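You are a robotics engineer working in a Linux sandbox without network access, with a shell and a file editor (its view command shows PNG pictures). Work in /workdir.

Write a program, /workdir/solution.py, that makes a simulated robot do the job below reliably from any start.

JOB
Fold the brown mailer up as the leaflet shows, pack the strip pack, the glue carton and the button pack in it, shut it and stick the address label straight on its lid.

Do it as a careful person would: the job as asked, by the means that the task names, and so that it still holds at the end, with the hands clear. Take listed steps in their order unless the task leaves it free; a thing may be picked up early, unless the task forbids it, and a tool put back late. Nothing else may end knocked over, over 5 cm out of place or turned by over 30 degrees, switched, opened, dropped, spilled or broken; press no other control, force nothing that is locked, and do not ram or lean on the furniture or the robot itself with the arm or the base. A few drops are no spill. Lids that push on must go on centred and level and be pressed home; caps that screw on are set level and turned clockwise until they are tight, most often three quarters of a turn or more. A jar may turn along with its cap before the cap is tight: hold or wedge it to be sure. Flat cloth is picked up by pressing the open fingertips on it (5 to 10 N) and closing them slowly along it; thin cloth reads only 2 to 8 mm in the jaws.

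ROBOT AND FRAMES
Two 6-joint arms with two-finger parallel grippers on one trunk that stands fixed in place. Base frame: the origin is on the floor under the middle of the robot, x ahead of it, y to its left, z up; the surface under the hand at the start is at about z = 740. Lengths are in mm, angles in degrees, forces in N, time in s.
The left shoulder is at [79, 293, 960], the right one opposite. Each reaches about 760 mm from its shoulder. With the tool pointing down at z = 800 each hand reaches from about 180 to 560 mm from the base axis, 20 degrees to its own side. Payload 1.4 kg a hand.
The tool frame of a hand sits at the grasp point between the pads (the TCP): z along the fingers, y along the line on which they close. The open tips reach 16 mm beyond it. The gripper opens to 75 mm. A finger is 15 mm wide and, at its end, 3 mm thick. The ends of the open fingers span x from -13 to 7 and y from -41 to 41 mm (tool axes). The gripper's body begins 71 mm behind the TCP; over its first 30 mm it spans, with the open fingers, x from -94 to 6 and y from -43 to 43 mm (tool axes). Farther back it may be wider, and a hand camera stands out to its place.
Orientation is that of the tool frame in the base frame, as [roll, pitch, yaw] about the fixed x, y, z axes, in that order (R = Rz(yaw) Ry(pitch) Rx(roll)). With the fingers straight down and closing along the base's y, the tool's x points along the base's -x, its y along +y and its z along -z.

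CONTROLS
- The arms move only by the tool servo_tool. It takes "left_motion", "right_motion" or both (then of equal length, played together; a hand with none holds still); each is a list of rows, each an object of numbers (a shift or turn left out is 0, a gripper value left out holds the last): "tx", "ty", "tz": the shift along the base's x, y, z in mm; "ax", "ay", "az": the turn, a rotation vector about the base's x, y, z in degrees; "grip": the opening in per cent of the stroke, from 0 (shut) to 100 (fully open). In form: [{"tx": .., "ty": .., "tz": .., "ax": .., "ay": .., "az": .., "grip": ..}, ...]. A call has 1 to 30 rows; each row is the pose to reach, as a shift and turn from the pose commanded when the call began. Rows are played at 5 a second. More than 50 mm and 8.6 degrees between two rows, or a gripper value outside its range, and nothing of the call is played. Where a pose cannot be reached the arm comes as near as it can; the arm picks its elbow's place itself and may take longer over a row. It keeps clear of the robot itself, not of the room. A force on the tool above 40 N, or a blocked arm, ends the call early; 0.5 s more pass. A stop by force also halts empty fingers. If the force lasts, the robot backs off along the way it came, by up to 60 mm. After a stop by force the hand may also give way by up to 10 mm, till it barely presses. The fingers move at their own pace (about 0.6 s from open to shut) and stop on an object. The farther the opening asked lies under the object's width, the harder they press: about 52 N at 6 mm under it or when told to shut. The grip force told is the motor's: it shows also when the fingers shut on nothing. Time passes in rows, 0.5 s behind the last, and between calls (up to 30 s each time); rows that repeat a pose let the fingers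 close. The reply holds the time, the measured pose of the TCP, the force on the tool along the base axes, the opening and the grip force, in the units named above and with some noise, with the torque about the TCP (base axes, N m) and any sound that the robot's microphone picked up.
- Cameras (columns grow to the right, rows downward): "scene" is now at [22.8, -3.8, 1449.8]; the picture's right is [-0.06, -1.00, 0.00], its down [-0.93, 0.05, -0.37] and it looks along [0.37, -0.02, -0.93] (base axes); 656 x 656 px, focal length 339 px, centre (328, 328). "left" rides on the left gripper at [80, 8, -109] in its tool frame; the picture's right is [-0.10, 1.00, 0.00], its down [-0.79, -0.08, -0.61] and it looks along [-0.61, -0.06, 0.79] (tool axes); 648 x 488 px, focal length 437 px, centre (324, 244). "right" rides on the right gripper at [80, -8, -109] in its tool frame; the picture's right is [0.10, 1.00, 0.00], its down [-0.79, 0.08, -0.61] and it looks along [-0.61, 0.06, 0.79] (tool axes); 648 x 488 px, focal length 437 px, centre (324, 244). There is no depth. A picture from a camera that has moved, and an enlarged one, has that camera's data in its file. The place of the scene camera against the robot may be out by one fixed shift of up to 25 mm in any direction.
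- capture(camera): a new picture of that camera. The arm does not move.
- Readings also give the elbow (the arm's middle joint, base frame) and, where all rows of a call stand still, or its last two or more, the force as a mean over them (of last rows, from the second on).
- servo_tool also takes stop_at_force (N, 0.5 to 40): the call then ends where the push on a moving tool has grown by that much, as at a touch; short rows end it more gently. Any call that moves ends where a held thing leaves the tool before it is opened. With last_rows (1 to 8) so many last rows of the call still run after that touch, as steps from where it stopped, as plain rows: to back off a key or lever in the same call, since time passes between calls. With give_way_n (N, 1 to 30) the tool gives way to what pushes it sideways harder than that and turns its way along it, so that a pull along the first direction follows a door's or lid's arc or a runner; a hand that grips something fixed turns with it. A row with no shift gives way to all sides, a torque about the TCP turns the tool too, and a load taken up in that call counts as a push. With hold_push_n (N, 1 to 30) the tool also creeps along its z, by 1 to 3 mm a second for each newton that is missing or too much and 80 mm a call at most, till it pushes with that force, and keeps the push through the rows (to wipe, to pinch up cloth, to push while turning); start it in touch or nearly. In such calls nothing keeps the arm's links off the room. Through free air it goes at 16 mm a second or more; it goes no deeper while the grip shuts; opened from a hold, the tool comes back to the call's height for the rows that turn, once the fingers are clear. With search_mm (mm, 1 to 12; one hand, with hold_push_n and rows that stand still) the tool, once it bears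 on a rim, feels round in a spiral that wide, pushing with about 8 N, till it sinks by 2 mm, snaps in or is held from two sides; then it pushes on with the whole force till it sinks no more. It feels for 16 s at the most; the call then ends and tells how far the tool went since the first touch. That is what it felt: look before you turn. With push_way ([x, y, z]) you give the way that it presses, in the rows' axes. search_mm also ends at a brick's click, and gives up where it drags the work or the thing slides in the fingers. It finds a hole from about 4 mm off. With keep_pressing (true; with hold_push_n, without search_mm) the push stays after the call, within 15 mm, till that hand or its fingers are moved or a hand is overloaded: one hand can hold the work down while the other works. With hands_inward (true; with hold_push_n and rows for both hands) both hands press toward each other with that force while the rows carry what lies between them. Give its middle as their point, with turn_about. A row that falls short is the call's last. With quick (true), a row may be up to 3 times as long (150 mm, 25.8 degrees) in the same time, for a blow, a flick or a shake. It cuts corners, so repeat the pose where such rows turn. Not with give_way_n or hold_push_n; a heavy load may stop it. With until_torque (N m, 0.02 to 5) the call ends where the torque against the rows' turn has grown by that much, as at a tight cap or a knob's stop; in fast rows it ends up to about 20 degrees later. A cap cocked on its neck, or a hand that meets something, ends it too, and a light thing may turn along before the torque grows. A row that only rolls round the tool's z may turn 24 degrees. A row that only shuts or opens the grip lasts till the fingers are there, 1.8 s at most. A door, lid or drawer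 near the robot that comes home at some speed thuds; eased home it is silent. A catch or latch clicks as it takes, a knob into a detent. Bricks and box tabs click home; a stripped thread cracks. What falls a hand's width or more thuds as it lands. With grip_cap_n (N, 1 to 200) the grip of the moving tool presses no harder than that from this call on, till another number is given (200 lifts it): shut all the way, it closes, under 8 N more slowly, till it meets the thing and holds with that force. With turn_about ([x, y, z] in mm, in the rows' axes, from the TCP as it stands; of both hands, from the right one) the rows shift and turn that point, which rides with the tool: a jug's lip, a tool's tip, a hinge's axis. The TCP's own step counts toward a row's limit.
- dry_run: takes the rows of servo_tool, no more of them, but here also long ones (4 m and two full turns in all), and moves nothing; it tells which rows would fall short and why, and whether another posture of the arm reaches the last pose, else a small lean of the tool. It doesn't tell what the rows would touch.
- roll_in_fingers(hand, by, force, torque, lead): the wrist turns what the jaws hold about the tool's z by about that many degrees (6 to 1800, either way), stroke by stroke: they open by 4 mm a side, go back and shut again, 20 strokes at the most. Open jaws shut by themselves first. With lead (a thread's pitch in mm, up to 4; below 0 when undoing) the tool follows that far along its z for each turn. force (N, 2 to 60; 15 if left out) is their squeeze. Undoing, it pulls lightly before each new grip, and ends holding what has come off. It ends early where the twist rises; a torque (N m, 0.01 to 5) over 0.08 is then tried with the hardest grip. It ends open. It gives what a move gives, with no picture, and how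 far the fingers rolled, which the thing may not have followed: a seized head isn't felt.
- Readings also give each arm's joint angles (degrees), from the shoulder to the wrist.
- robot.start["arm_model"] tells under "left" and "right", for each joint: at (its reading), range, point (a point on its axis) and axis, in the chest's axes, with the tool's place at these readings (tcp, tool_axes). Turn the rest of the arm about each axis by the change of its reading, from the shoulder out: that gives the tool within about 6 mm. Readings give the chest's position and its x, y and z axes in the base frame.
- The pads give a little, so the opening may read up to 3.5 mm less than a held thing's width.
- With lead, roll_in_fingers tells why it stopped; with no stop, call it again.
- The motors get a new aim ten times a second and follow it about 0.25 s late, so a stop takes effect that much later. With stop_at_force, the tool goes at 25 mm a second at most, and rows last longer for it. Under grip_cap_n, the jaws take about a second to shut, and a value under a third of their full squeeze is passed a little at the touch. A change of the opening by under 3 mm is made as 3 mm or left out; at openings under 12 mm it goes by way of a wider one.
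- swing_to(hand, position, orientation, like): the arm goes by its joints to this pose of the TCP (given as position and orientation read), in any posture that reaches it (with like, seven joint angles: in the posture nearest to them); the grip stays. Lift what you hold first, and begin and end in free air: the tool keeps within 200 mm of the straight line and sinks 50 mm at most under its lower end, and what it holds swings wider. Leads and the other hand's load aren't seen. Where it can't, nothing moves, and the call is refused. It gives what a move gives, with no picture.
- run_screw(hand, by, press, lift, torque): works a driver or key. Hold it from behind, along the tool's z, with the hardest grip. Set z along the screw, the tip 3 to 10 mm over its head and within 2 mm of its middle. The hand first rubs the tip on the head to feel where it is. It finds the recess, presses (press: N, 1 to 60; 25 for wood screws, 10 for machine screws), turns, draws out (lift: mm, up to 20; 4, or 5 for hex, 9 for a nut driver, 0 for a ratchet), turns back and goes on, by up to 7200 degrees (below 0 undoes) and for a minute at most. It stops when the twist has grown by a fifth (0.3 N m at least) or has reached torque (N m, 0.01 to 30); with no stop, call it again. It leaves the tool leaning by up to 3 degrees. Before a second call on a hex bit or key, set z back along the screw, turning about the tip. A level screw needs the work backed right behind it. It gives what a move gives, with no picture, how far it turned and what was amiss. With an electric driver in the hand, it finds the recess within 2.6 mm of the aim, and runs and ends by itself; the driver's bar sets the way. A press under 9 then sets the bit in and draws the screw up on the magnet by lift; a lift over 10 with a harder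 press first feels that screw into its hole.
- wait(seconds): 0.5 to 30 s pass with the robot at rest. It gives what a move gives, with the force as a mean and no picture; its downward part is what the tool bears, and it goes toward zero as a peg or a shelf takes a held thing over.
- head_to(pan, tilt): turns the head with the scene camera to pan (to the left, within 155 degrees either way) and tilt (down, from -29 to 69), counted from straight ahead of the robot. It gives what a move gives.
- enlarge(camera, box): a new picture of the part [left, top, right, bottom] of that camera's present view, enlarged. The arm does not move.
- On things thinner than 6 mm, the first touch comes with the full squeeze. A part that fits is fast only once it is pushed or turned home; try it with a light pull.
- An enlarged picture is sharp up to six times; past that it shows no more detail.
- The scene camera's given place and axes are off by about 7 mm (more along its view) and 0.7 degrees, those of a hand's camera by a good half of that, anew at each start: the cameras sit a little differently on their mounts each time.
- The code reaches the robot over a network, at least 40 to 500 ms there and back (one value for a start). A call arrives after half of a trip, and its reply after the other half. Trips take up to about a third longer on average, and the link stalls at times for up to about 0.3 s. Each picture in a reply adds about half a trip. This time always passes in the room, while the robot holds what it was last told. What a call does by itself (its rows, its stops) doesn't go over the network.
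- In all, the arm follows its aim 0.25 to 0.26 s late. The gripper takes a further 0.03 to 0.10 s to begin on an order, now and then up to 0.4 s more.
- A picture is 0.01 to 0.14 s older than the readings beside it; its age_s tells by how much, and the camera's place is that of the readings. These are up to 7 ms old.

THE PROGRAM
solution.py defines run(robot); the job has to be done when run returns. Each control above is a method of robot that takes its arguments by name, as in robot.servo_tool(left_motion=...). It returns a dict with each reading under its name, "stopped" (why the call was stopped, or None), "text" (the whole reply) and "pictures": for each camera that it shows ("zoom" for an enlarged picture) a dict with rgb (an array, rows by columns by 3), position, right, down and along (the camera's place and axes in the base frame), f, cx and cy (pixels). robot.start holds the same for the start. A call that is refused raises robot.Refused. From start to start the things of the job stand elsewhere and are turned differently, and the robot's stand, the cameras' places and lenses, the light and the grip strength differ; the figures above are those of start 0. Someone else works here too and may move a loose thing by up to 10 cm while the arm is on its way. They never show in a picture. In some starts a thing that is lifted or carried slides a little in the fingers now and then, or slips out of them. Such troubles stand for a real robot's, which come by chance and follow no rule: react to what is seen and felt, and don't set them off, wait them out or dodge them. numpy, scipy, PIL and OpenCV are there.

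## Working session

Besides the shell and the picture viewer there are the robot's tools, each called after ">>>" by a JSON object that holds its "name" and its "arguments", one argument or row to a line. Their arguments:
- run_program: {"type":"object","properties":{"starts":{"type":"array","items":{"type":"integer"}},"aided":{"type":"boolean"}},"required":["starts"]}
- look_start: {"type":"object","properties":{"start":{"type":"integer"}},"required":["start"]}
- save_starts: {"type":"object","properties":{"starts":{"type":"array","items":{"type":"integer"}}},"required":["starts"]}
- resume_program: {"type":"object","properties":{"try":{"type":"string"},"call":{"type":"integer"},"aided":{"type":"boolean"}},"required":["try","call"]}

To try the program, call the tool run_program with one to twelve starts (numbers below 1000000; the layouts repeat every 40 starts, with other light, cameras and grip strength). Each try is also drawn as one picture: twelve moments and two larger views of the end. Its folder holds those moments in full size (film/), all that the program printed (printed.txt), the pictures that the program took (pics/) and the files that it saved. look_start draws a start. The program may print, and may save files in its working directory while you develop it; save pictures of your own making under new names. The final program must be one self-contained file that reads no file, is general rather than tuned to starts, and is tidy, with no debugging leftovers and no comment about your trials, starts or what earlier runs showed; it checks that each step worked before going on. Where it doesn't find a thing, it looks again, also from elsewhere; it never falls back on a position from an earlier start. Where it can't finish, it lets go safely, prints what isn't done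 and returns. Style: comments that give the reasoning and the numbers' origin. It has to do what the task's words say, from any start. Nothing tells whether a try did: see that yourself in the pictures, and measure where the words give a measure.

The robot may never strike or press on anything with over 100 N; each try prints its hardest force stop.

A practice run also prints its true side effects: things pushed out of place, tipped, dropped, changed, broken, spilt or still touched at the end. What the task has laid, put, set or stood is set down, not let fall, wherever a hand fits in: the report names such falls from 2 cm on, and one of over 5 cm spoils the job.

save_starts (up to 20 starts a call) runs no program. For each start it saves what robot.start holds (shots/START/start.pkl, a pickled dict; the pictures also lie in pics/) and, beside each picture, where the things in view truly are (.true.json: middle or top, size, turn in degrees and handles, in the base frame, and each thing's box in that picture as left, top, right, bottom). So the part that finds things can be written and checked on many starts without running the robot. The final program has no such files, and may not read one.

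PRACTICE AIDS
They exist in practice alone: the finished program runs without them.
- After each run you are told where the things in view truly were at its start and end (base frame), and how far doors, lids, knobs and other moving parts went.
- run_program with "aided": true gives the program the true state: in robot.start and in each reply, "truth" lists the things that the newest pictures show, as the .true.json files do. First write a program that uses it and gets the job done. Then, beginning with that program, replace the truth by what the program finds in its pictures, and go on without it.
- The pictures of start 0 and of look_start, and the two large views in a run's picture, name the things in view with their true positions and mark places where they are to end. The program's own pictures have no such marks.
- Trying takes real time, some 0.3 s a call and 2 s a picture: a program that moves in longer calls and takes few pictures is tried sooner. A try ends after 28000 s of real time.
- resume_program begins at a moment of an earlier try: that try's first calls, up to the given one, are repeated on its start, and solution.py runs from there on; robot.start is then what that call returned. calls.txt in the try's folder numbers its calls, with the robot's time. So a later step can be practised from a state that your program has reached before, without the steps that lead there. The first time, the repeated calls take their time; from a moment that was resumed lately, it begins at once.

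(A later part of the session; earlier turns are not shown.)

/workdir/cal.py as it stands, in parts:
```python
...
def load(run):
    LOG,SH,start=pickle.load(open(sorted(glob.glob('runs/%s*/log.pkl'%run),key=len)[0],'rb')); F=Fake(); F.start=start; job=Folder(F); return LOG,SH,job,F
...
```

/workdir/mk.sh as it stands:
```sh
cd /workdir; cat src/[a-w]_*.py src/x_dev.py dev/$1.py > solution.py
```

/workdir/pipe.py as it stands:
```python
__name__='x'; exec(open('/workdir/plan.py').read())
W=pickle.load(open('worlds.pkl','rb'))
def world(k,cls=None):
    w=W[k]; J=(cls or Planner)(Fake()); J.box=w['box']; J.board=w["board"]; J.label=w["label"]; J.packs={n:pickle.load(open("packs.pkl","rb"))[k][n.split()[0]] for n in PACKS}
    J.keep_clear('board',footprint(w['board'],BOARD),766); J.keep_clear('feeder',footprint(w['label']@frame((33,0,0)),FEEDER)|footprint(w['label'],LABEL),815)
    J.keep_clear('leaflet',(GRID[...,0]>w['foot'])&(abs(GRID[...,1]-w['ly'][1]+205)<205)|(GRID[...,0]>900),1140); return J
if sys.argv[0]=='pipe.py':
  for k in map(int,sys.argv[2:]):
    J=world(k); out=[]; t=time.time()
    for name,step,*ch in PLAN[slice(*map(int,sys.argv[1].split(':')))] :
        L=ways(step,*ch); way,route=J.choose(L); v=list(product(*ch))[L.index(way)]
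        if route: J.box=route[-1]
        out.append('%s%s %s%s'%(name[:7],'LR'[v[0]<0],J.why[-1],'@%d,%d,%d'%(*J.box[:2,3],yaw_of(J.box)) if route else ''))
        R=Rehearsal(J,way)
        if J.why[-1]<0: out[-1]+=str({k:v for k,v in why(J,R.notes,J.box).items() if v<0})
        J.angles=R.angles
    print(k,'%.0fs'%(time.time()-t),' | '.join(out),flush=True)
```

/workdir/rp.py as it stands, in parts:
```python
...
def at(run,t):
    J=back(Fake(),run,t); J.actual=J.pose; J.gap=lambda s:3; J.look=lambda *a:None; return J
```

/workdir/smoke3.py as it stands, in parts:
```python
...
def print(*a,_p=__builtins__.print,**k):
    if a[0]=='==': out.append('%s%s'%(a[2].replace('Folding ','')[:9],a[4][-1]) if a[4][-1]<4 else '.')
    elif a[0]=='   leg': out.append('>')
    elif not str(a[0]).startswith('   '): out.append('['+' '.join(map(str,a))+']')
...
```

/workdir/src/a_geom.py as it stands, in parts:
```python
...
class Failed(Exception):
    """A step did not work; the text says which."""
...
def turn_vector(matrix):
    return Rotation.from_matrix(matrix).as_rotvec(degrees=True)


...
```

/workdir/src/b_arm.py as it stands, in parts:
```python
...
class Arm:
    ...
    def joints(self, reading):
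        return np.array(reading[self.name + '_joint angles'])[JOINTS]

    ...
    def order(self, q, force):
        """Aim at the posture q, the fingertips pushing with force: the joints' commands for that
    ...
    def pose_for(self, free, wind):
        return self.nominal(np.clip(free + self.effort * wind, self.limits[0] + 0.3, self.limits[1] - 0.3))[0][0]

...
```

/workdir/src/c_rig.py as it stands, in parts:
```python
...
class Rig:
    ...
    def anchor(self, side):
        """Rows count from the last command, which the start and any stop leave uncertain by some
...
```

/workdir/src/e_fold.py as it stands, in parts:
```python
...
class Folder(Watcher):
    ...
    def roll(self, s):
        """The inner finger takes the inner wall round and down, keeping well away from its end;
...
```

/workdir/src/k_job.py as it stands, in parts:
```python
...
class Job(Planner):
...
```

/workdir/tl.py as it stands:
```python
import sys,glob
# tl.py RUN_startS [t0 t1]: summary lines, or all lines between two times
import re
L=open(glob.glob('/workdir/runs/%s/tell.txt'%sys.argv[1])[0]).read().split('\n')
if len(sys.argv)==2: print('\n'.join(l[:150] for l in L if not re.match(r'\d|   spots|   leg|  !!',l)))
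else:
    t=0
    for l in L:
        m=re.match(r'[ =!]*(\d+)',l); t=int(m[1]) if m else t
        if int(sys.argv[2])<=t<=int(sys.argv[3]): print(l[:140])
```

```bash
cd /workdir; sed -n 1,175p src/d_see.py
```

```text
# ---------------------------------------------------------------- pictures

def along_edges(outline, step):
    """Points along a convex outline and the outward normals there."""
    points, normals = [], []
    for a, b, normal in zip(outline, np.roll(outline, -1, 0), outward(outline)):
        count = int(norm(b - a) / step)
        points += [a + (b - a) * (k + 0.5) / count for k in range(count)]
        normals += [normal] * count
    return np.array(points), np.array(normals)


def cut_edges(name):
    """Points and normals along those edges of a panel that are no creases."""
    points, normals = along_edges(PANELS[name][3], 4)
    beyond = at_height(points + 2 * normals, 0)
    cut = np.all([slab_distance(np.eye(4), other, 0, beyond) > 0 for *_, other in PANELS.values()], 0)
    u, v = np.abs(points.T)
    cut &= (v > 13) | (name != 'front')                 # the thumb notch
    cut &= (v < 257) | (np.abs(u - 35.5) > 15)          # the tabs
    return at_height(points[cut], CARD), at_height(normals[cut], 0)


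EDGES = {name: cut_edges(name) for name in PANELS}
RIM, RIM_NORMALS = (np.vstack(part) for part in zip(*EDGES.values()))


class Picture:
    """What a camera saw, where that camera was, and which pixels the arms leave clear."""

    def __init__(self, shot, side=None):
        self.camera = side
        self.rgb = cv2.GaussianBlur(shot['rgb'].astype('f'), (0, 0), 0.7)
        self.brown = self.rgb @ np.float32([1.15, 0, -1])
        self.clear = np.ones_like(self.brown)
        self.focal, self.centre = shot['f'], np.array([shot['cx'], shot['cy']])
        axes = np.array([shot['right'], shot['down'], shot['along']]).T
        self.given = self.pose = frame(shot['position'], turn(turn_vector(axes)))

    def project(self, points, pose=None):
        local = carry(inv(self.pose if pose is None else pose), points)
        return local[..., :2] / np.maximum(local[..., 2:], 1) * self.focal + self.centre

    def hide(self, centres, radii):
        depths = carry(inv(self.pose), centres)[:, 2]
        for pixel, depth, radius in zip(self.project(centres), depths, radii):
            if depth > 1.5 * radius:
                # A ball looks larger toward the rim of a wide picture.
                slant = np.hypot(1, norm(pixel - self.centre) / self.focal)
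                cv2.circle(self.clear, pixel.astype(int).tolist(),
                           int(min(slant, 2) * radius * self.focal / depth), 0, -1)

    @staticmethod
    def read(image, pixels):
        """The image between its pixels; 0 outside it."""
        places = np.clip(np.atleast_3d(pixels.T).T - 0.5, -9, 9999).astype('f')
        values = cv2.remap(image, places, None, cv2.INTER_LINEAR)
        return values.reshape(*pixels.shape[:-1], *image.shape[2:])

    def from_above(self, image, z):
        """The image as a map over GRID, right for what lies at this height."""
        return self.read(image, self.project(at_height(GRID, z)))

    def behind(self, points):
        """The places on the table that these points hide."""
        rays = points - self.pose[:3, 3]
        return points + rays * (TABLE - points[..., 2:]) / rays[..., 2:]

    def steps(self, image, points, normals, reach):
        """Where the image falls most steeply across each edge point, within reach pixels:
        those pixels, the directions across the edge, and the steepness."""
        pixels = self.project(points)
        across = self.project(points + np.cross(normals, (0, 0, 1))) - pixels
        across = across[:, ::-1] * [1, -1] / (norm(across, axis=1)[:, None] + 1e-9)
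        across *= np.sign(np.sum(across * (self.project(points + normals) - pixels), 1))[:, None]
        offsets = np.arange(-reach - 1, reach + 1.1, 0.5)
        lines = pixels[:, None] + offsets[:, None] * across[:, None]
        values, clear = self.read(image, lines), self.read(self.clear, lines) > 0.99
        fall = (values[:, :-2] - values[:, 2:]) * (clear[:, :-2] & clear[:, 2:])
        before, here, after = fall[:, :-2], fall[:, 1:-1], fall[:, 2:]
        # Of two clear steps the nearer one is taken.
        worth = np.minimum(here, 0.6 * np.percentile(here.max(1), 90)) * (1 - 0.3 * np.abs(offsets[2:-2]) / reach)
        pick = np.arange(len(points)), np.argmax(worth * (here >= np.maximum(before, after)), 1)
        fine = (after - before)[pick] / np.maximum(2 * (2 * here - before - after)[pick], 1e-3)
        return (pixels + (offsets[2:-2][pick[1]] + np.clip(fine, -1, 1) / 2)[:, None] * across, across,
                here[pick] * clear[:, len(offsets) // 2])


def match(score, outlines, yaws, near=None, reach=np.inf, ring=16):
    """The pose on the table at which the outlines cover most of a map's score and have least of
    it round them, and the mean score by which they do."""
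    half = int((max(norm(outline, axis=1).max() for outline in outlines) + ring) / CELL) + 2
    allowed = near is None or norm(GRID - near[:2, 3], axis=2) < reach
    best = (-np.inf, None)
    for yaw in yaws:
        stamp = np.zeros((2 * half + 1,) * 2, 'f')
        for outline in outlines:
            corners = outline @ turn((0, 0, yaw))[:2, :2].T / CELL + half
            cv2.fillConvexPoly(stamp, np.round(8 * corners[:, ::-1]).astype('i4'), 1, shift=3)
        stamp = 2 * stamp - cv2.dilate(stamp, np.ones((2 * int(ring / CELL) + 1,) * 2))
        fit = cv2.filter2D(score.astype('f'), -1, stamp, borderType=cv2.BORDER_CONSTANT)
        fit = np.where(allowed, fit / np.abs(stamp).sum(), -1)
        if fit.max() > best[0]:
            best = (fit.max(), flat(*GRID[np.unravel_index(fit.argmax(), fit.shape)], yaw))
    return best[::-1]


def find_blank(picture, near=None):
    """The flat blank's pose to some millimetres, as this picture has it."""
    brown, clear = (picture.from_above(image, TABLE + CARD) for image in (picture.brown, picture.clear))
    card = np.percentile(picture.brown, 98)
    score = np.clip(4 * brown / card - 2, -1, 1) * clear
    outlines = [outline for *_, outline in PANELS.values()]
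    if near is None:
        near = match(score, outlines, range(0, 360, 6))[0]
    return match(score, outlines, yaw_of(near) + np.arange(-10, 11, 2), near, 80)[0]


def align(picture, box):
    """Move the picture's camera until the flat blank's edges lie where it shows them. Returns the
    weights of that pose's six errors, or None if the edges do not fit."""
    start = picture.pose = box @ inv(find_blank(picture, box)) @ picture.pose
    points, normals, change = carry(box, RIM), RIM_NORMALS @ box[:3, :3].T, np.zeros(6)
    for reach in (30, 20, 12, 6, 4, 3):
        pixels, across, steep = picture.steps(picture.brown, points, normals, reach)
        seen = steep > 0.25 * np.percentile(steep, 95)
        if seen.sum() < 60:
            return None

        def misses(change):
            off = picture.project(points[seen], nudged(start, change)) - pixels[seen]
            return np.r_[np.sum(off * across[seen], 1), change * np.repeat([0.01, 0.03], 3) * reach]

        fit = least_squares(misses, change, loss='cauchy', f_scale=reach / 5)
        change, picture.pose = fit.x, nudged(start, fit.x)
    if np.sum(np.abs(fit.fun) < 1) < 0.7 * picture.read(picture.clear, picture.project(points)).sum():
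        return None
    # However sharp the picture, the arm's model holds only to 0.5 mm and 0.1 degrees.
    spread = inv(fit.jac.T @ fit.jac) + np.diag(np.repeat([0.3, 0.01], 3))
    return np.linalg.cholesky(inv(spread)).T


def footprint(pose, outline):
    return slab_distance(pose, outline, 0, at_height(GRID, pose[2, 3])) < CELL / 2


# ---------------------------------------------------------------- looking round, calibration

BOARD, BOARD_TOP = rectangle(150, 230), TABLE + 9
LABEL, FEEDER, FEEDER_TOP = rectangle(100, 62), rectangle(120, 118), TABLE + 75
# Expected sizes of an arm's errors: joint offsets, sag, the foot's and the camera's shift and turn.
ERROR_SIZES = np.array([[3] * 6, [0.5] * 6, [12, 12, 12, 1, 1, 1], [3, 3, 3, 0.5, 0.5, 0.5]])


class Eyes(Rig):

    def picture(self, side=None, around=None):
        """A hand camera's picture, or the scene camera's, enlarged round the given points."""
        if side:
            arm = self.arms[side]
            picture = Picture(self.robot.capture(camera=arm.name)['pictures'][arm.name], side)
            picture.pose = arm.camera(arm.joints(self.reading), picture.given)
        elif around is None:
            picture = self.overview = Picture(self.robot.capture(camera='scene')['pictures']['scene'])
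            picture.pose = picture.given @ self.scene_error
        else:
            pixels, size = self.overview.project(np.reshape(around, (-1, 3))), self.overview.brown.shape[::-1]
            low, high = np.clip([pixels.min(0), pixels.max(0)], 0, size).astype(int).tolist()
            picture = Picture(self.robot.enlarge(camera='scene', box=low + high)['pictures']['zoom'])
            picture.pose = picture.given @ self.scene_error
        plate = [(x, y, 862) for x, y in ((165, 420), (165, -420), (60, -420), (60, 420))]
        if not side:
            cv2.fillConvexPoly(picture.clear, picture.project(plate).astype('i4'), 0)
```

```bash
cd /workdir; python3 tl.py 104_start44 | cut -c1-130 | tail -32; echo; python3 tl.py 104_start56 | cut -c1-130| tail -22
```

```text
   710 [392. 112.   7.] back=73 Lbe=81  
== 710.4 Folding ('front ear', 1) (1, 'front') (21,)
   751 [392. 112.   7.] front=60 Lfe=87  
   shift (-1, (55, 42)) 34
   775 [442.  73.   2.] front=70  
   shift (-1, (45, 15)) 103
   796 [460.  54.  -0.]   
== 796.5 Folding ('back ear', -1) (-1, 'back') (-4, 10)
   837 [460.  54.  -0.] back=68 Rbe=83  
== 836.8 Folding ('front ear', -1) (-1, 'front') (10,)
   880 [460.  54.  -0.] front=61 Rfe=2  
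== 879.9 Folding ('front ear', -1) (-1, 'front') (10,)
   923 [460.  54.  -0.] Rfe=91  
   shift (-1, (45, 15)) 71
   954 [433.  65.   6.] front=70  
== 954.0 Rolling a side wall (1, (55, 42), 8) (-15, 10)
   1011 [428.  61.   6.] front=89 Lout=48 Ltop=11 Linn=13  
   1079 [429.  62.   5.] back=88 Lout=90 Ltop=81 Linn=99  Lbe:81/90 
   shift (1, (30, 0)) 80
   1110 [467. 152.   4.]   Lbe:81/90 
== 1109.7 Rolling a side wall (-1, (55, 42), 8) (-24, 12)
   1167 [450. 153.   5.] Rbe=87 Rout=44 Rtop=31 Rinn=-0  Lbe:81/90 
   1231 [449. 151.   7.] Rout=90 Rtop=83 Rinn=99  Lbe:82/90 
   shift (1, (35, -15)) 66
   1251 [423.  91. -17.]   Lbe:81/90 
== 1251.3 Rolling a side wall (-1, (55, 42), 20) (2, 19)
   1325 [423.  84. -17.] Rout=89 Rtop=84 Rinn=102  Lbe:81/90 
== 1325.4 Rolling a side wall (-1, (55, 42), 8) (15,)
   1401 [425.  77. -17.] Rout=89 Rtop=84 Rinn=102  Lbe:81/90 
== 1400.9 Rolling a side wall (-1, (55, 42), 20) (17,)
   1473 [420.  71. -16.] Rout=89 Rtop=84 Rinn=102  Lbe:81/90 
FAILED Failed('Rolling a side wall did not work') [2411, 2244, 2201, 453]

   774 [412. 169.   6.] Rbe=-1  
== 774.2 Folding ('back ear', -1) (-1, 'back') (15,)
   812 [412. 168.   5.] Rbe=82  
== 812.5 Folding ('front ear', -1) (-1, 'front') (15,)
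   853 [412. 168.   6.] Rfe=87  
   shift (-1, (55, 42)) 56
   886 [445. 113.   7.] front=68  
== 885.9 Rolling a side wall (1, (55, 42), 8) (2, 22)
   944 [448. 112.   7.] front=89 Lout=43 Ltop=30 Linn=1  
   1009 [451. 114.   2.] back=90 Lout=90 Ltop=81 Linn=99  
   shift (1, (35, -15)) 65
   1035 [424. 142.  -9.]   
== 1035.3 Rolling a side wall (-1, (55, 42), 20) (-24, 12)
   1092 [409. 142.  -8.] Rbe=87 Rout=41 Rtop=34 Rinn=-1  
   1156 [408. 136.  -7.] Rout=89 Rtop=84 Rinn=102  
== 1156.5 Rolling a side wall (-1, (55, 42), 8) (1,)
   1233 [418. 128.  -6.] Rout=89 Rtop=84 Rinn=102  Lbe:81/90 
== 1233.4 Rolling a side wall (-1, (55, 42), 20) (1,)
   1307 [414. 123.  -4.] Rout=90 Rtop=84 Rinn=102  Lbe:81/90 
== 1306.8 Rolling a side wall (-1, (55, 42), 8) (1,)
   1383 [419. 118.  -3.] Rout=90 Rtop=83 Rinn=102  Lbe:81/90 
FAILED Failed('Rolling a side wall did not work') [2411, 2244, 2201, 453]
```

```bash
cd /workdir; python3 tl.py 104_start44 1167 1330 | cut -c1-120; echo; python3 tl.py 104_start56 1100 1235 | cut -c1-120
```

```text
1167 off [ 2.4  2.  -0.5] F16
   1167 [450. 153.   5.] Rbe=87 Rout=44 Rtop=31 Rinn=-0  Lbe:81/90 
1174 beside [-0.5 -1.4  0.8] F15
1176 v122 z102 [1.4 9.9 5.3] F16 Rtop=35 Rout=77
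1178 v70 z97 [ 1.1  3.  -5.5] F15 Rtop=64 Rinn=8 Rout=90 Rbe=90
1181 v62 z56 [-2.7 -1.5 -5.7] F16 Rtop=99 Rinn=26
1183 v78 z21 [-15.1  -2.3 -11.9] F13 Rinn=64
  !! 1185.8 heard: click, click
  !! 1185.8 stopped in row 8 (right hand): the held thing left the tool; the commanded pose is now the measured one
  !! 1187.0 stopped in row 1 (right hand): the held thing left the tool; the commanded pose is now the measured one
1188 v98 z14 [-6.1  1.7  1.4] F14 Rinn=99 Rtop=81
1195 gap 8.6 33N [-1.6  2.1  2.9] box[460.  163.9   5.8   1. ]
1198 pressed [-8.   2.  -4.5] box[458.8 163.    6.1   2. ] Rinn=94 Rtop=85
1200 gap 8.6 50N [-1.7  1.6  2.7] Rtop=87
1203 pressed [-9.2  0.5 -5.6] box[458.  161.6   6.4   1. ] Rinn=90 Rtop=90
1206 gap 9.0 18N [-2.7  1.   2.1]
1209 pressed [-8.9 -0.  -5.3]
1212 gap 8.6 34N [-2.9 -0.8  1.6]
1215 pressed [-10.1  -1.   -5.4] box[457.5 160.1   6.5   2. ]
1218 open [-3.7 -1.   1.2] box[457.  158.3   6.9   0. ]
1220 out [ -2.    0.3 -10.3]
   1231 [449. 151.   7.] Rout=90 Rtop=83 Rinn=99  Lbe:82/90 
1242 gripped 8.6 [-4.6  0.8 -3.1] back=89
   shift (1, (35, -15)) 66
   1251 [423.  91. -17.]   Lbe:81/90 
   leg [419.1  91.  -17.5] [422.7  91.  -17.1]
== 1251.3 Rolling a side wall (-1, (55, 42), 20) (2, 19)
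1261 gripped 2.5 [-2.4 -0.9 -0.4] box[428.1  99.2 -15.8   0. ]
1268 beside [-4.1 -4.  -5.1] F13
1271 v92 z94 [0.5 1.7 1.6] F14
1273 v54 z97 [2.8 1.2 2.8] F14
1276 v58 z52 [-3.8 -2.3 -7.9] F13
1278 v78 z21 [ -8.8 -16.8 -11.1] F13
1281 v98 z14 [-10.8 -15.   -2.9] F14
1287 gap 37.4 27N [-3.5 -2.5  1.4] box[447.  101.6 -21.7   2. ]
1289 pressed [-11.1  -4.6  -8.7] box[447.3  99.7 -23.1   0. ]
1292 gap 36.7 46N [-2.1 -0.4 -0.1] box[451.9  99.6 -24.5   1. ] Rinn=93 Rtop=88
  !! 1293.4 stopped in row 2 (right hand): the held thing left the tool; the commanded pose is now the measured one
1296 pressed [-9.3 -4.  -5.8] box[435.1  95.6 -17.2   4. ] Rinn=86 Rtop=94
1299 gap 9.0 18N [ 1.8 -3.   3.1] box[433.4  93.1 -16.4   0. ]
1301 pressed [-6.3 -6.4 -4.4] box[432.9  92.2 -16.6   2. ]
1304 gap 8.6 35N [ 1.6 -4.7  2.4] box[432.7  92.1 -16.4   0. ]
1306 pressed [-6.8 -5.9 -5.6]
1309 open [ 2.8 -3.5  3. ]
1312 out [ 3.5 -3.9 -6. ] box[431.7  91.  -16.3   0. ] Rwin=-2
   1325 [423.  84. -17.] Rout=89 Rtop=84 Rinn=102  Lbe:81/90 
== 1325.4 Rolling a side wall (-1, (55, 42), 8) (15,)

1102 v122 z102 [ 1.2 10.1  4.5] F14 Rtop=39 Rout=75 Rfe=89
1104 v70 z97 [-0.6  5.5 -5.2] F12 Rtop=64 Rinn=6 Rout=90
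1106 v62 z56 [-3.3 -1.2 -0.8] F13 Rtop=100 Rinn=16 Rbe=90
1108 v78 z21 [-9.1  1.2 -6.8] F13 Rinn=58
  !! 1111.3 heard: click, click
  !! 1111.3 stopped in row 8 (right hand): the held thing left the tool; the commanded pose is now the measured one
1112 v98 z14 [-5.6  1.3 -0.2] F14 box[412.9 140.8  -8.4   0. ] Rinn=99 Rtop=80
1119 gap 9.0 25N [-1.6  0.9  1.6]
1121 pressed [-9.7 -2.9 -7.2] box[412.7 139.8  -7.7   1. ] Rinn=89 Rtop=90
1124 gap 8.4 57N [-0.2 -1.5  0.7] box[412.2 136.8  -7.7   0. ]
  !! 1125.9 stopped in row 5 (right hand): the force on the tool passed its limit at 40 N (the readings are from after t
1127 pressed [-5.  -4.7 -3.9]
1131 gap 9.0 28N [-1.  -4.2 -0.1] box[412.  134.2  -7.9   0. ]
1133 pressed [-6.  -8.9 -5.8]
1136 gap 8.7 35N [-0.7 -4.2  0.5] Rtop=92
1138 pressed [-5.1 -9.2 -5.9]
1141 open [-0.  -4.3  0.4] box[410.7 133.3  -7.7   0. ]
1144 out [ -3.4  -9.9 -11.6]
   1156 [408. 136.  -7.] Rout=89 Rtop=84 Rinn=102  
== 1156.5 Rolling a side wall (-1, (55, 42), 8) (1,)
1170 gripped 2.2 [-3.  -0.2 -2.6] box[408.  134.1  -6.9   0. ] back=89
1177 beside [-5.  -1.2 -4. ] F12
1179 v92 z94 [  7.  -12.9  -5.6] F11 box[412.3 136.2  -4.6   0. ]
1181 v54 z97 [ 21.3 -24.2  -7.5] F12 box[421.6 148.    0.8   0. ]
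1184 v58 z52 [-6.4  0.5 -8.9] F12 box[415.9 142.7  -2.7   0. ]
1186 v78 z21 [-11.3 -10.5 -13. ] F10 Rtop=90
1188 v98 z14 [-13.9  -6.7  -4.4] F12 box[413.6 141.9  -3.9   0. ]
  !! 1191.2 stopped in row 2 (right hand): the held thing left the tool; the commanded pose is now the measured one
1196 gap 8.7 32N [-2.8 -1.7  1.2] box[421.  129.7  -6.4   0. ] Rinn=91
1199 pressed [-11.1  -4.3  -6.7] Rinn=88 Rtop=92
1202 gap 8.4 57N [-2.7 -2.2  0.4] box[421.  127.9  -6.3   0. ]
1204 pressed [-8.2 -6.1 -6.1]
1207 gap 9.3 13N [-0.9 -3.   0.7]
1210 pressed [-7.2 -7.3 -6. ] box[420.  126.7  -6.4   1. ]
1213 gap 8.7 33N [ 0.3 -3.8  0.7]
1215 pressed [-5.4 -7.  -5.1]
1218 open [ 0.4 -4.1  0. ]
1220 out [ 0.6 -2.7 -7.9] Rwin=-1
   1233 [418. 128.  -6.] Rout=89 Rtop=84 Rinn=102  Lbe:81/90 
== 1233.4 Rolling a side wall (-1, (55, 42), 20) (1,)
```

```bash
cd /workdir; grep -h "heard" runs/10[0-4]_*/tell.txt | sed 's/.*heard/heard/' | sort | uniq -c; python3 tl.py 104_start50 | cut -c1-150 | tail -16; python3 tl.py 104_start72 | cut -c1-150| tail -16
```

```text
     30 heard: click, click
      1 heard: thud
   1139 [428.  -1.  -2.]   Rfe:91/70 
== 1139.3 Rolling a side wall (1, (55, 42), 20) (28, 27)
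Rolling a side wall: an arm was stopped on its way
    1166.7  [[8, -30, 46, -22, 35, -1], [0, 4, 3, 8, 5, 0], [-5, -1, -1], [-2, 0, 15]] ["left hand out of reach, approached as far as the arm can: row
   1182 [455. -50.  15.] Lout=45 Ltop=14 Linn=13  Rfe:91/69 
   shift (1, (45, 15)) 66
   1209 [427.   7.  -2.]   Rfe:92/70 
== 1208.8 Rolling a side wall (1, (55, 42), 8) (30, 27)
Rolling a side wall: an arm was stopped on its way
    1236.9  [[8, -30, 45, -22, 36, -1], [0, 5, 2, 8, 5, 0], [-5, -2, -2], [-1, 0, 16]] ["left hand out of reach, approached as far as the arm can: row
   1253 [434.   7.  -0.] Lout=44 Ltop=14 Linn=13  Rfe:93/70 
== 1253.4 Rolling a side wall (1, (55, 42), 20) (27,)
Rolling a side wall: an arm was stopped on its way
    1281.1  [[8, -30, 44, -21, 36, -1], [0, 4, 2, 8, 5, 0], [-4, -1, -1], [-4, 0, 15]] ["left hand out of reach, approached as far as the arm can: row
   1298 [436.   0.   1.] Lout=43 Ltop=14 Linn=14  Rfe:94/70 
FAILED Failed('Rolling a side wall did not work') [2411, 2244, 2201, 453]
Rolling a side wall: an arm was stopped on its way
    792.0  [[13, -23, 28, -3, 39, -2], [0, 4, 3, 2, 8, 1], [-2, 0, -1], [2, -3, 19]] ["left hand out of reach, approached as far as the arm can: row 1
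   807 [414. -48.   6.] front=96 back=79 Lout=41 Ltop=32 Linn=1  Rfe:86/68 
== 806.7 Rolling a side wall (1, (55, 42), 8) (16,)
Rolling a side wall: the front wall is not between the fingers
    817.5  [[0, -1, 1, -1, -1, -1], [0, 1, 1, -1, 0, 1], [6, 1, 2], [2, -2, 2]] []
   825 [416. -47.   6.] front=55 Lout=41 Ltop=31 Linn=1  Rfe:87/68 mis[68.  0.]
== 825.4 Rolling a side wall (1, (55, 42), 20) (16,)
Rolling a side wall: an arm was stopped on its way
    856.1  [[14, -22, 28, -3, 39, -2], [0, 4, 2, 5, 6, 0], [-2, 0, -1], [1, 1, 16]] ["left hand out of reach, approached as far as the arm can: row 1 
   871 [421. -47.   7.] front=66 Lout=42 Ltop=30 Linn=2  Rfe:87/68 
== 871.3 Rolling a side wall (1, (55, 42), 8) (18,)
Rolling a side wall: an arm was stopped on its way
    901.9  [[14, -22, 27, -1, 39, -2], [0, 4, 2, 4, 6, 0], [-3, -1, 0], [0, 2, 15]] ["left hand out of reach, approached as far as the arm can: row 1 
   917 [429. -44.   9.] Lout=41 Ltop=30 Linn=2  Rfe:87/68 
FAILED Failed('Rolling a side wall did not work') [2411, 2244, 2201, 453]
```

```bash
cd /workdir; grep -B3 -A1 "short by" runs/104_start50/tell.txt | tail -12 | cut -c1-400; grep -B3 -A1 "short by" runs/104_start72/tell.txt | tail -6 | cut -c1-400; echo; grep -h "short by" runs/10[34]_*/tell.txt | sed 's/^ *!! [0-9.]* //' | sed 's/[0-9.]\+/N/g' | sort | uniq -c | cut -c1-330
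```

```text
  !! 1236.9 left hand out of reach, approached as far as the arm can: row 1 (row 1: the arm can't take that pose from this posture; short by 0.0 mm and 3.0 degrees)
Rolling a side wall: an arm was stopped on its way
    1236.9  [[8, -30, 45, -22, 36, -1], [0, 5, 2, 8, 5, 0], [-5, -2, -2], [-1, 0, 16]] ["left hand out of reach, approached as far as the arm can: row 1 (row 1: the arm can't take that pose from this posture; short by 0.0 mm and 3.0 degree"]
   1253 [434.   7.  -0.] Lout=44 Ltop=14 Linn=13  Rfe:93/70 
--
1276 load 0.0 [ 0.8 -0.8 -4. ] F16 front=89
1278 back [-0.8 -1.3  0.8] F16 Lwin=1 Lbe=84 back=87
1280 out [ 0.9  1.1 -7.9] F16
  !! 1281.1 left hand out of reach, approached as far as the arm can: row 1 (row 1: the arm can't take that pose from this posture; short by 0.0 mm and 3.0 degrees)
Rolling a side wall: an arm was stopped on its way
    1281.1  [[8, -30, 44, -21, 36, -1], [0, 4, 2, 8, 5, 0], [-4, -1, -1], [-4, 0, 15]] ["left hand out of reach, approached as far as the arm can: row 1 (row 1: the arm can't take that pose from this posture; short by 0.0 mm and 3.0 degree"]
   1298 [436.   0.   1.] Lout=43 Ltop=14 Linn=14  Rfe:94/70 
899 back [-1.4 -0.8 -0.8] F15 Lwin=2 Lbe=82
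900 out [ 0.1  0.6 -6.8] F16 back=86
  !! 901.9 left hand out of reach, approached as far as the arm can: row 1 (row 1: the arm can't take that pose from this posture; short by 0.0 mm and 3.0 degrees)
Rolling a side wall: an arm was stopped on its way
    901.9  [[14, -22, 27, -1, 39, -2], [0, 4, 2, 4, 6, 0], [-3, -1, 0], [0, 2, 15]] ["left hand out of reach, approached as far as the arm can: row 1 (row 1: the arm can't take that pose from this posture; short by 0.0 mm and 3.0 degree"]
   917 [429. -44.   9.] Lout=41 Ltop=30 Linn=2  Rfe:87/68 

      1     N  [[N, -N, -N, N, -N, -N], [N, N, N, N, -N, -N], [-N, -N, -N], [N, N, N]] ["right hand out of reach, approached as far as the arm can: row N (row N: the arm would meet the robot's body; short by N mm and N degrees)"]
      3     N  [[N, -N, N, -N, N, -N], [N, N, N, N, N, N], [-N, -N, -N], [-N, N, N]] ["left hand out of reach, approached as far as the arm can: row N (row N: the arm can't take that pose from this posture; short by N mm and N degree"]
      1     N  [[N, -N, N, -N, N, -N], [N, N, N, N, N, N], [-N, -N, N], [N, N, N]] ["left hand out of reach, approached as far as the arm can: row N (row N: the arm can't take that pose from this posture; short by N mm and N degree"]
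      1     N  [[N, -N, N, -N, N, -N], [N, N, N, N, N, N], [-N, N, -N], [N, -N, N]] ["left hand out of reach, approached as far as the arm can: row N (row N: the arm can't take that pose from this posture; short by N mm and N degree"]
      1     N  [[N, -N, N, -N, N, -N], [N, N, N, N, N, N], [-N, N, -N], [N, N, N]] ["left hand out of reach, approached as far as the arm can: row N (row N: the arm can't take that pose from this posture; short by N mm and N degree"]
      1     N  [[N, -N, N, -N, N, -N], [N, N, N, N, N, N], [-N, N, N], [N, -N, N]] ["left hand out of reach, approached as far as the arm can: row N (row N: the arm can't take that pose from this posture; short by N mm and N degree"]
      1     N  [[N, -N, N, -N, N, N], [N, N, N, N, N, N], [-N, -N, -N], [-N, N, N]] ["left hand out of reach, approached as far as the arm can: row N (row N: the arm can't take that pose from this posture; short by N mm and N degree"]
      1     N  [[N, N, N, N, -N, -N], [N, -N, -N, N, -N, -N], [N, -N, N], [-N, N, -N]] ["left hand out of reach, approached as far as the arm can: row N (row N: the arm would meet the robot's body; short by N mm and N degrees)"]
      1     N  [[N, N, N, N, -N, N], [N, -N, -N, N, -N, -N], [-N, N, N], [-N, N, -N]] ["left hand out of reach, approached as far as the arm can: row N (row N: the arm would meet the robot's body; short by N mm and N degrees)"]
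      1 None ['left_force: [-N, -N, -N]', 'left_joint angles: [-N, -N, N, N, N, N, -N]', 'right_force: [N, N, N]', 'right_joint angles: [N, N, N, N, -N, N, N]', "right hand out of reach, approached as far as the arm can: row N (row N: the arm would meet the robot's body; short by N mm and N degrees)", "right joints allow a turn 
      4 left hand out of reach, approached as far as the arm can: row N (row N: joint N at its end (N is at the shoulder); short by N mm and N degrees)
      8 left hand out of reach, approached as far as the arm can: row N (row N: the arm can't take that pose from this posture; short by N mm and N degrees)
     13 left hand out of reach, approached as far as the arm can: row N (row N: the arm would meet the robot's body; short by N mm and N degrees)
      1 right hand out of reach, approached as far as the arm can: row N (row N: the arm can't take that pose from this posture; short by N mm and N degrees)
     12 right hand out of reach, approached as far as the arm can: row N (row N: the arm would meet the robot's body; short by N mm and N degrees)
```

```bash
cd /workdir; cat rp.py; sh mk.sh f1; cat > t43.py <<'E'
from rp import *
for run,t in (('104_start50',1280.5),('104_start72',900.9)):
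    job=at(run,t); a=job.arms[1]
    print(job.reading.get('t'),a.aim,a.ordered,a.error[0],a.limits)
E
python3 t43.py; grep -n "" runs/104_start72/calls.txt | awk '$0~/ 89[89]| 90[01]/' | cut -c1-300 | head
```

```text
__name__='x'; import sys; exec(open('/workdir/pipe.py').read())
def at(run,t):
    J=back(Fake(),run,t); J.actual=J.pose; J.gap=lambda s:3; J.look=lambda *a:None; return J
0.0 [-5.4 46.  68.6 49.  37.  13.9] (array([-5.7, 44.7, 67.6, 50.2, 35.9, 13.1]), array([0., 0., 0., 0., 0., 0.])) [-0.2 -0.4 -0.3 -0.8 -1.1 -3.5] [[-148.  -88.    2.  -88.    2. -118.]
 [ 173.  118.  175.   88.  178.  118.]]
0.0 [ 0.1 30.3 96.8 22.2 42.  31.4] (array([-0.3, 29. , 95.9, 23.4, 40.9, 30.6]), array([0., 0., 0., 0., 0., 0.])) [-0.2  0.4 -0.  -0.4 -1.7 -3.2] [[-148.  -88.    2.  -88.    2. -118.]
 [ 173.  118.  175.   88.  178.  118.]]
372:372 898.8 s servo_tool
373:373 900.4 s servo_tool
374:374 901.9 s servo_tool
```

```bash
cd /workdir; cat pipe.py | head -30; cat > t43.py <<'E'
from rp import *
for run,t in (('104_start50',1280.5),('104_start72',900.9)):
    job=at(run,t); a=job.arms[1]
    print(a.aim, a.command[:3,3], a.adrift)
    def play(side,post,gap=None,force=0):
        print(np.array(post)[:6].round(1)); c=a.command
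        for q in post[:3]:
            p=a.pose_for(*a.order(q,(0,0,0))); print(p[:3,3],turn_vector(p[:3,:3]@c[:3,:3].T)); 
        raise Failed()
    job.play=play
    try: job.roll(1)
    except Failed: pass
E
python3 t43.py
```

```text
__name__='x'; exec(open('/workdir/plan.py').read())
W=pickle.load(open('worlds.pkl','rb'))
def world(k,cls=None):
    w=W[k]; J=(cls or Planner)(Fake()); J.box=w['box']; J.board=w["board"]; J.label=w["label"]; J.packs={n:pickle.load(open("packs.pkl","rb"))[k][n.split()[0]] for n in PACKS}
    J.keep_clear('board',footprint(w['board'],BOARD),766); J.keep_clear('feeder',footprint(w['label']@frame((33,0,0)),FEEDER)|footprint(w['label'],LABEL),815)
    J.keep_clear('leaflet',(GRID[...,0]>w['foot'])&(abs(GRID[...,1]-w['ly'][1]+205)<205)|(GRID[...,0]>900),1140); return J
if sys.argv[0]=='pipe.py':
  for k in map(int,sys.argv[2:]):
    J=world(k); out=[]; t=time.time()
    for name,step,*ch in PLAN[slice(*map(int,sys.argv[1].split(':')))] :
        L=ways(step,*ch); way,route=J.choose(L); v=list(product(*ch))[L.index(way)]
        if route: J.box=route[-1]
        out.append('%s%s %s%s'%(name[:7],'LR'[v[0]<0],J.why[-1],'@%d,%d,%d'%(*J.box[:2,3],yaw_of(J.box)) if route else ''))
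        R=Rehearsal(J,way)
        if J.why[-1]<0: out[-1]+=str({k:v for k,v in why(J,R.notes,J.box).items() if v<0})
        J.angles=R.angles
    print(k,'%.0fs'%(time.time()-t),' | '.join(out),flush=True)
[-5.4 46.  68.6 49.  37.  13.9] [535.1 206.3 941.6] False
[[-5.4 46.  68.6 49.  37.  13.9]
 [-5.4 45.5 65.6 52.5 37.  13.9]
 [-5.4 45.  62.6 55.9 37.  13.9]
 [-5.4 44.6 59.6 59.4 37.  13.9]
 [-4.5 41.  64.6 57.3 40.9 13.9]
 [-3.6 37.5 69.5 55.3 44.8 13.9]]
[535.1 206.3 941.6] [-0. -0. -0.]
[535.3 206.1 958.2] [-0.  0.  0.]
[534.7 205.9 975. ] [-0.   0.1  0. ]
[ 0.1 30.3 96.8 22.2 42.  31.4] [499.4 162.  938.7] False
[[ 0.1 30.3 96.8 22.2 42.  31.4]
 [ 0.1 29.2 94.6 25.6 42.  31.4]
 [ 0.1 28.  92.3 29.  42.  31.4]
 [ 0.1 26.9 90.1 32.4 42.  31.4]
 [ 1.8 24.  93.2 32.6 46.7 31.3]
 [ 3.5 21.1 96.3 32.8 51.4 31.1]]
[499.4 162.  938.7] [-0. -0. -0.]
[499.7 162.  955.3] [0. 0. 0.]
[499.2 162.  972.1] [0. 0. 0.]
```

```bash
cd /workdir; cat > t43.py <<'E'
from rp import *
import pickle
S=pickle.load(open('runs/104_start72/states.pkl','rb'))
for t in sorted(S):
    if 897<t<904:
        st=pickle.loads(S[t][0]); print(t,[ (a.aim.round(1).tolist(),a.command[:3,3].round().tolist(),a.effort,a.adrift,a.gap) for a in st['arms'].values()])
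E
python3 t43.py
cat > dev/p1.py <<'E'
def trial(robot):
    job=Job(robot); a=job.arms[1]; job.anchor(1)
    def go(q,gap=None):
        n=int(np.abs(np.array(q)-a.aim).max()/5)+1
        try: job.play(1,np.linspace(a.aim,q,n+1)[1:],gap)
        except Failed as e: print(e)
        print([l for l in job.reading['text'].split('\n') if 'short' in l or 'allow' in l], a.joints(job.reading))
    go([0.1,26.9,90.1,32.4,42,31.4],0)
    go([0.1,30.3,96.8,22.2,42.,31.4],0)
    job.play(1,[a.aim]*2,30); print(job.reading['text'][-500:])
    print(robot.dry_run(left_motion=[dict(tx=0),dict(tz=16),dict(tz=33),dict(tz=50)])['text'])
E
sh mk.sh p1
```

```text
898.8 [([5.5, 35.7, 96.6, 12.0, 45.0, 38.3], [513.0, 120.0, 889.0], 1.0, False, np.int64(0)), ([18.7, 25.1, 122.5, 21.3, 48.8, -76.5], [330.0, -149.0, 758.0], 1.0, False, 0)]
900.4 [([0.1, 30.3, 96.8, 22.2, 42.0, 31.4], [499.0, 162.0, 939.0], 1.0, False, np.int64(0)), ([18.7, 25.1, 122.5, 21.3, 48.8, -76.5], [330.0, -149.0, 758.0], 1.0, False, 0)]
901.9 [([0.1, 31.3, 96.9, 22.6, 42.1, 31.4], [499.0, 162.0, 939.0], 1.0, True, np.float64(30.0)), ([18.6, 25.8, 122.0, 21.5, 49.7, -77.2], [330.0, -149.0, 758.0], 1.0, True, 0)]
903.2 [([0.1, 31.3, 96.9, 22.6, 42.1, 31.4], [496.0, 160.0, 916.0], 1.0, True, np.float64(30.0)), ([18.6, 25.8, 122.0, 21.5, 49.7, -77.2], [330.0, -149.0, 758.0], 1.0, True, 0)]
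```

>>> {"name": "run_program", "arguments": {
  "starts": [72],
  "aided": true
}}

```text
start 72: the program ran to its end; ended at 8 s after 5 calls; force stops 0; side effects: none; picture: runs/105_start72/film.png
truly, at the start (base frame, mm): brown mailer middle [417.0, -39.0, 741.0], turned -59.0 degrees; strip pack middle [549.0, 326.0, 757.0], turned -98.0 degrees; brown mailer inside top [421.0, -36.0, 743.0], turned -59.0 degrees; glue carton middle [475.0, 337.0, 757.0], turned -98.0 degrees; button pack middle [401.0, 348.0, 757.0], turned -98.0 degrees; address label middle [443.0, -418.0, 815.0], turned -69.0 degrees; brown mailer front wall middle [329.0, -92.0, 741.0], turned to 0.0 degrees (shut 90.0, open 0.0); brown mailer left front ear middle [260.0, 25.0, 741.0], turned to -0.0 degrees (shut 90.0, open 0.0); brown mailer right front ear middle [400.0, -207.0, 741.0], turned to -0.0 degrees (shut 90.0, open 0.0); brown mailer left outer wall middle [342.0, 86.0, 741.0], turned to 0.0 degrees (shut 90.0, open 0.0); brown mailer right outer wall middle [492.0, -163.0, 741.0], turned to 0.0 degrees (shut 90.0, open 0.0); brown mailer left wall top middle [322.0, 120.0, 741.0], turned to 0.0 degrees (shut 90.0, open 0.0); brown mailer back wall middle [506.0, 15.0, 741.0], turned to -0.0 degrees (shut 90.0, open 0.0); brown mailer right wall top middle [512.0, -197.0, 741.0], turned to 0.0 degrees (shut 90.0, open 0.0); brown mailer left inner wall middle [302.0, 154.0, 741.0], turned to 0.0 degrees (shut 90.0, open 0.0); brown mailer left back ear middle [435.0, 130.0, 741.0], turned to 0.0 degrees (shut 90.0, open 0.0)
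truly, at the end (base frame, mm): brown mailer middle [417.0, -39.0, 741.0], turned -59.0 degrees; strip pack middle [549.0, 326.0, 757.0], turned -98.0 degrees; brown mailer inside top [421.0, -36.0, 743.0], turned -59.0 degrees; glue carton middle [475.0, 337.0, 757.0], turned -98.0 degrees; button pack middle [401.0, 348.0, 757.0], turned -98.0 degrees; address label middle [443.0, -418.0, 815.0], turned -69.0 degrees; brown mailer left lid wing middle [529.0, 174.0, 741.0], turned to 0.0 degrees (shut 90.0, open 0.0); brown mailer left back ear middle [435.0, 130.0, 741.0], turned to 0.0 degrees (shut 90.0, open 0.0); brown mailer front wall middle [329.0, -92.0, 741.0], turned to 0.0 degrees (shut 90.0, open 0.0); brown mailer lid middle [592.0, 67.0, 741.0], turned to 0.0 degrees (shut 90.0, open 0.0); brown mailer back wall middle [506.0, 15.0, 741.0], turned to -0.0 degrees (shut 90.0, open 0.0); brown mailer left front ear middle [260.0, 25.0, 741.0], turned to -0.0 degrees (shut 90.0, open 0.0); brown mailer left outer wall middle [342.0, 86.0, 741.0], turned to 0.0 degrees (shut 90.0, open 0.0); order picking board middle [475.0, 337.0, 744.0], turned -98.0 degrees; brown mailer left wall top middle [322.0, 120.0, 741.0], turned to 0.0 degrees (shut 90.0, open 0.0); brown mailer right front ear middle [400.0, -207.0, 741.0], turned to -0.0 degrees (shut 90.0, open 0.0)
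truly, parts that move: brown mailer front wall turns from 90 (shut) to 0 (open) degrees: 0 at the start, 0 to 0 on the way, 0 at the end; brown mailer left front ear turns from 90 (shut) to 0 (open) degrees: -0 at the start, -0 to -0 on the way, -0 at the end; brown mailer right front ear turns from 90 (shut) to 0 (open) degrees: -0 at the start, -0 to -0 on the way, -0 at the end; brown mailer left outer wall turns from 90 (shut) to 0 (open) degrees: 0 at the start, 0 to 0 on the way, 0 at the end; brown mailer right outer wall turns from 90 (shut) to 0 (open) degrees: 0 at the start, 0 to 0 on the way, 0 at the end; brown mailer left wall top turns from 90 (shut) to 0 (open) degrees: 0 at the start, 0 to 0 on the way, 0 at the end; brown mailer back wall turns from 90 (shut) to 0 (open) degrees: -0 at the start, -0 to -0 on the way, -0 at the end; brown mailer right wall top turns from 90 (shut) to 0 (open) degrees: 0 at the start, 0 to 0 on the way, 0 at the end
["left joints allow a turn about the tool's z of: [150.0, -80.0]"] [ 0.4 26.8 90.1 32.5 42.4 31. ]
["left joints allow a turn about the tool's z of: [150.0, -80.0]"] [ 0.4 30.6 96.2 23.7 41.8 31.2]
321.2, -85.3, 955.6]
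right_orientation: [179.0, 0.3, -178.9]
right_force: [0.0, -0.7, 0.6]
right_mean force: [-0.21, 0.16, -0.15]
right_ft_torque: [0.01, 0.02, 0.0]
right_finger_gap: 74.9
right_grasp_force: 0.1
right_joint angles: [35.0, 21.9, 0.0, 84.0, 73.4, 89.3, 33.8]
right_elbow: [157.0, -232.1, 1204.9]
left joints allow a turn about the tool's z of: [150.0, -80.0]
chest position: [0.2, -0.0, 960.0]
chest axes: [[1.0, 0.0, 0.0], [0.0, 1.0, 0.0], [0.0, 0.0, 1.0]]
head pan, tilt: [-5.1, 61.8]
every row is in reach
cpu 1 mem 104
```

```bash
cd /workdir; for f in runs/104_start*/tell.txt; do echo $f | cut -c6-16; grep -B1 "!!.*short by" $f | grep -v "^--" | sed 's/out of reach, approached as far as the arm can//' | cut -c1-150; done | head -80
```

```text
104_start40
1008 out [ 0.3 -1.  -8.5] F16
  !! 1010.5 left hand : row 1 (row 1: the arm can't take that pose from this posture; short by 0.0 mm and 3.0 degrees)
    1010.5  [[6, -25, 49, -28, 15, 4], [0, 4, 2, 8, 4, 0], [-4, -1, -1], [-4, 0, 16]] ["left hand : row 1 (row 1: the arm can't take that pose from th
  !! 1014.0 left hand : row 6 (row 6: joint 4 at its end (1 is at the shoulder); short by 6.0 mm and 0.0 degrees)
104_start42
104_start44
  !! 119.5 right hand : row 14 (row 14: the arm would meet the robot's body; short by 29.0 mm and 5.0 degrees)
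104_start47
  !! 113.6 right hand : row 15 (row 15: the arm would meet the robot's body; short by 17.0 mm and 4.0 degrees)
104_start50
  !! 58.5 left hand : row 5 (row 5: the arm would meet the robot's body; short by 9.0 mm and 6.0 degrees)
  !! 59.9 left hand : row 3 (row 3: the arm would meet the robot's body; short by 7.0 mm and 6.0 degrees)
  !! 75.2 left hand : row 12 (row 12: joint 4 at its end (1 is at the shoulder); short by 3.0 mm and 1.0 degrees)
  !! 76.2 left hand : row 1 (row 1: joint 4 at its end (1 is at the shoulder); short by 12.0 mm and 5.0 degrees)
Calibrating: the left camera did not find the flat mailer
  !! 77.7 left hand : row 1 (row 1: joint 4 at its end (1 is at the shoulder); short by 11.0 mm and 5.0 degrees)
Calibrating: an arm was stopped on its way
  !! 134.3 left hand : row 5 (row 5: the arm would meet the robot's body; short by 10.0 mm and 6.0 degrees)
  !! 135.7 left hand : row 3 (row 3: the arm would meet the robot's body; short by 6.0 mm and 6.0 degrees)
  !! 186.9 right hand : row 14 (row 14: the arm would meet the robot's body; short by 10.0 mm and 2.0 degrees)
1093 out [ 0.5  1.6 -8.1] F19
  !! 1094.2 left hand : row 1 (row 1: the arm can't take that pose from this posture; short by 0.0 mm and 3.0 degrees)
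1165 out [ 0.7  0.9 -9.5] F15
  !! 1166.7 left hand : row 1 (row 1: the arm can't take that pose from this posture; short by 0.0 mm and 3.0 degrees)
1235 out [ 0.3  0.2 -8.2] F13
  !! 1236.9 left hand : row 1 (row 1: the arm can't take that pose from this posture; short by 0.0 mm and 3.0 degrees)
1280 out [ 0.9  1.1 -7.9] F16
  !! 1281.1 left hand : row 1 (row 1: the arm can't take that pose from this posture; short by 0.0 mm and 3.0 degrees)
104_start52
  !! 130.0 right hand : row 11 (row 11: the arm would meet the robot's body; short by 6.0 mm and 2.0 degrees)
104_start54
  !! 51.4 left hand : row 7 (row 7: the arm would meet the robot's body; short by 7.0 mm and 1.0 degrees)
  !! 122.8 right hand : row 28 (row 28: the arm would meet the robot's body; short by 16.0 mm and 2.0 degrees)
104_start56
104_start60
  !! 47.1 left hand : row 20 (row 20: the arm would meet the robot's body; short by 15.0 mm and 1.0 degrees)
  !! 118.4 right hand : row 8 (row 8: the arm would meet the robot's body; short by 8.0 mm and 5.0 degrees)
104_start64
104_start72
  !! 43.1 left hand : row 17 (row 17: the arm would meet the robot's body; short by 13.0 mm and 1.0 degrees)
  !! 126.0 right hand : row 14 (row 14: the arm would meet the robot's body; short by 9.0 mm and 0.0 degrees)
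  !! 140.0 right hand : row 15 (row 15: the arm can't take that pose from this posture; short by 5.0 mm and 2.0 degrees)
790 out [-0.1  0.2 -7.3] F20
  !! 792.0 left hand : row 1 (row 1: the arm can't take that pose from this posture; short by 0.0 mm and 3.0 degrees)
855 out [-0.   0.7 -6.1] F16 back=86
  !! 856.1 left hand : row 1 (row 1: the arm can't take that pose from this posture; short by 0.0 mm and 3.0 degrees)
900 out [ 0.1  0.6 -6.8] F16 back=86
  !! 901.9 left hand : row 1 (row 1: the arm can't take that pose from this posture; short by 0.0 mm and 3.0 degrees)
104_start78
  !! 127.2 right hand : row 17 (row 17: the arm would meet the robot's body; short by 9.0 mm and 1.0 degrees)
```

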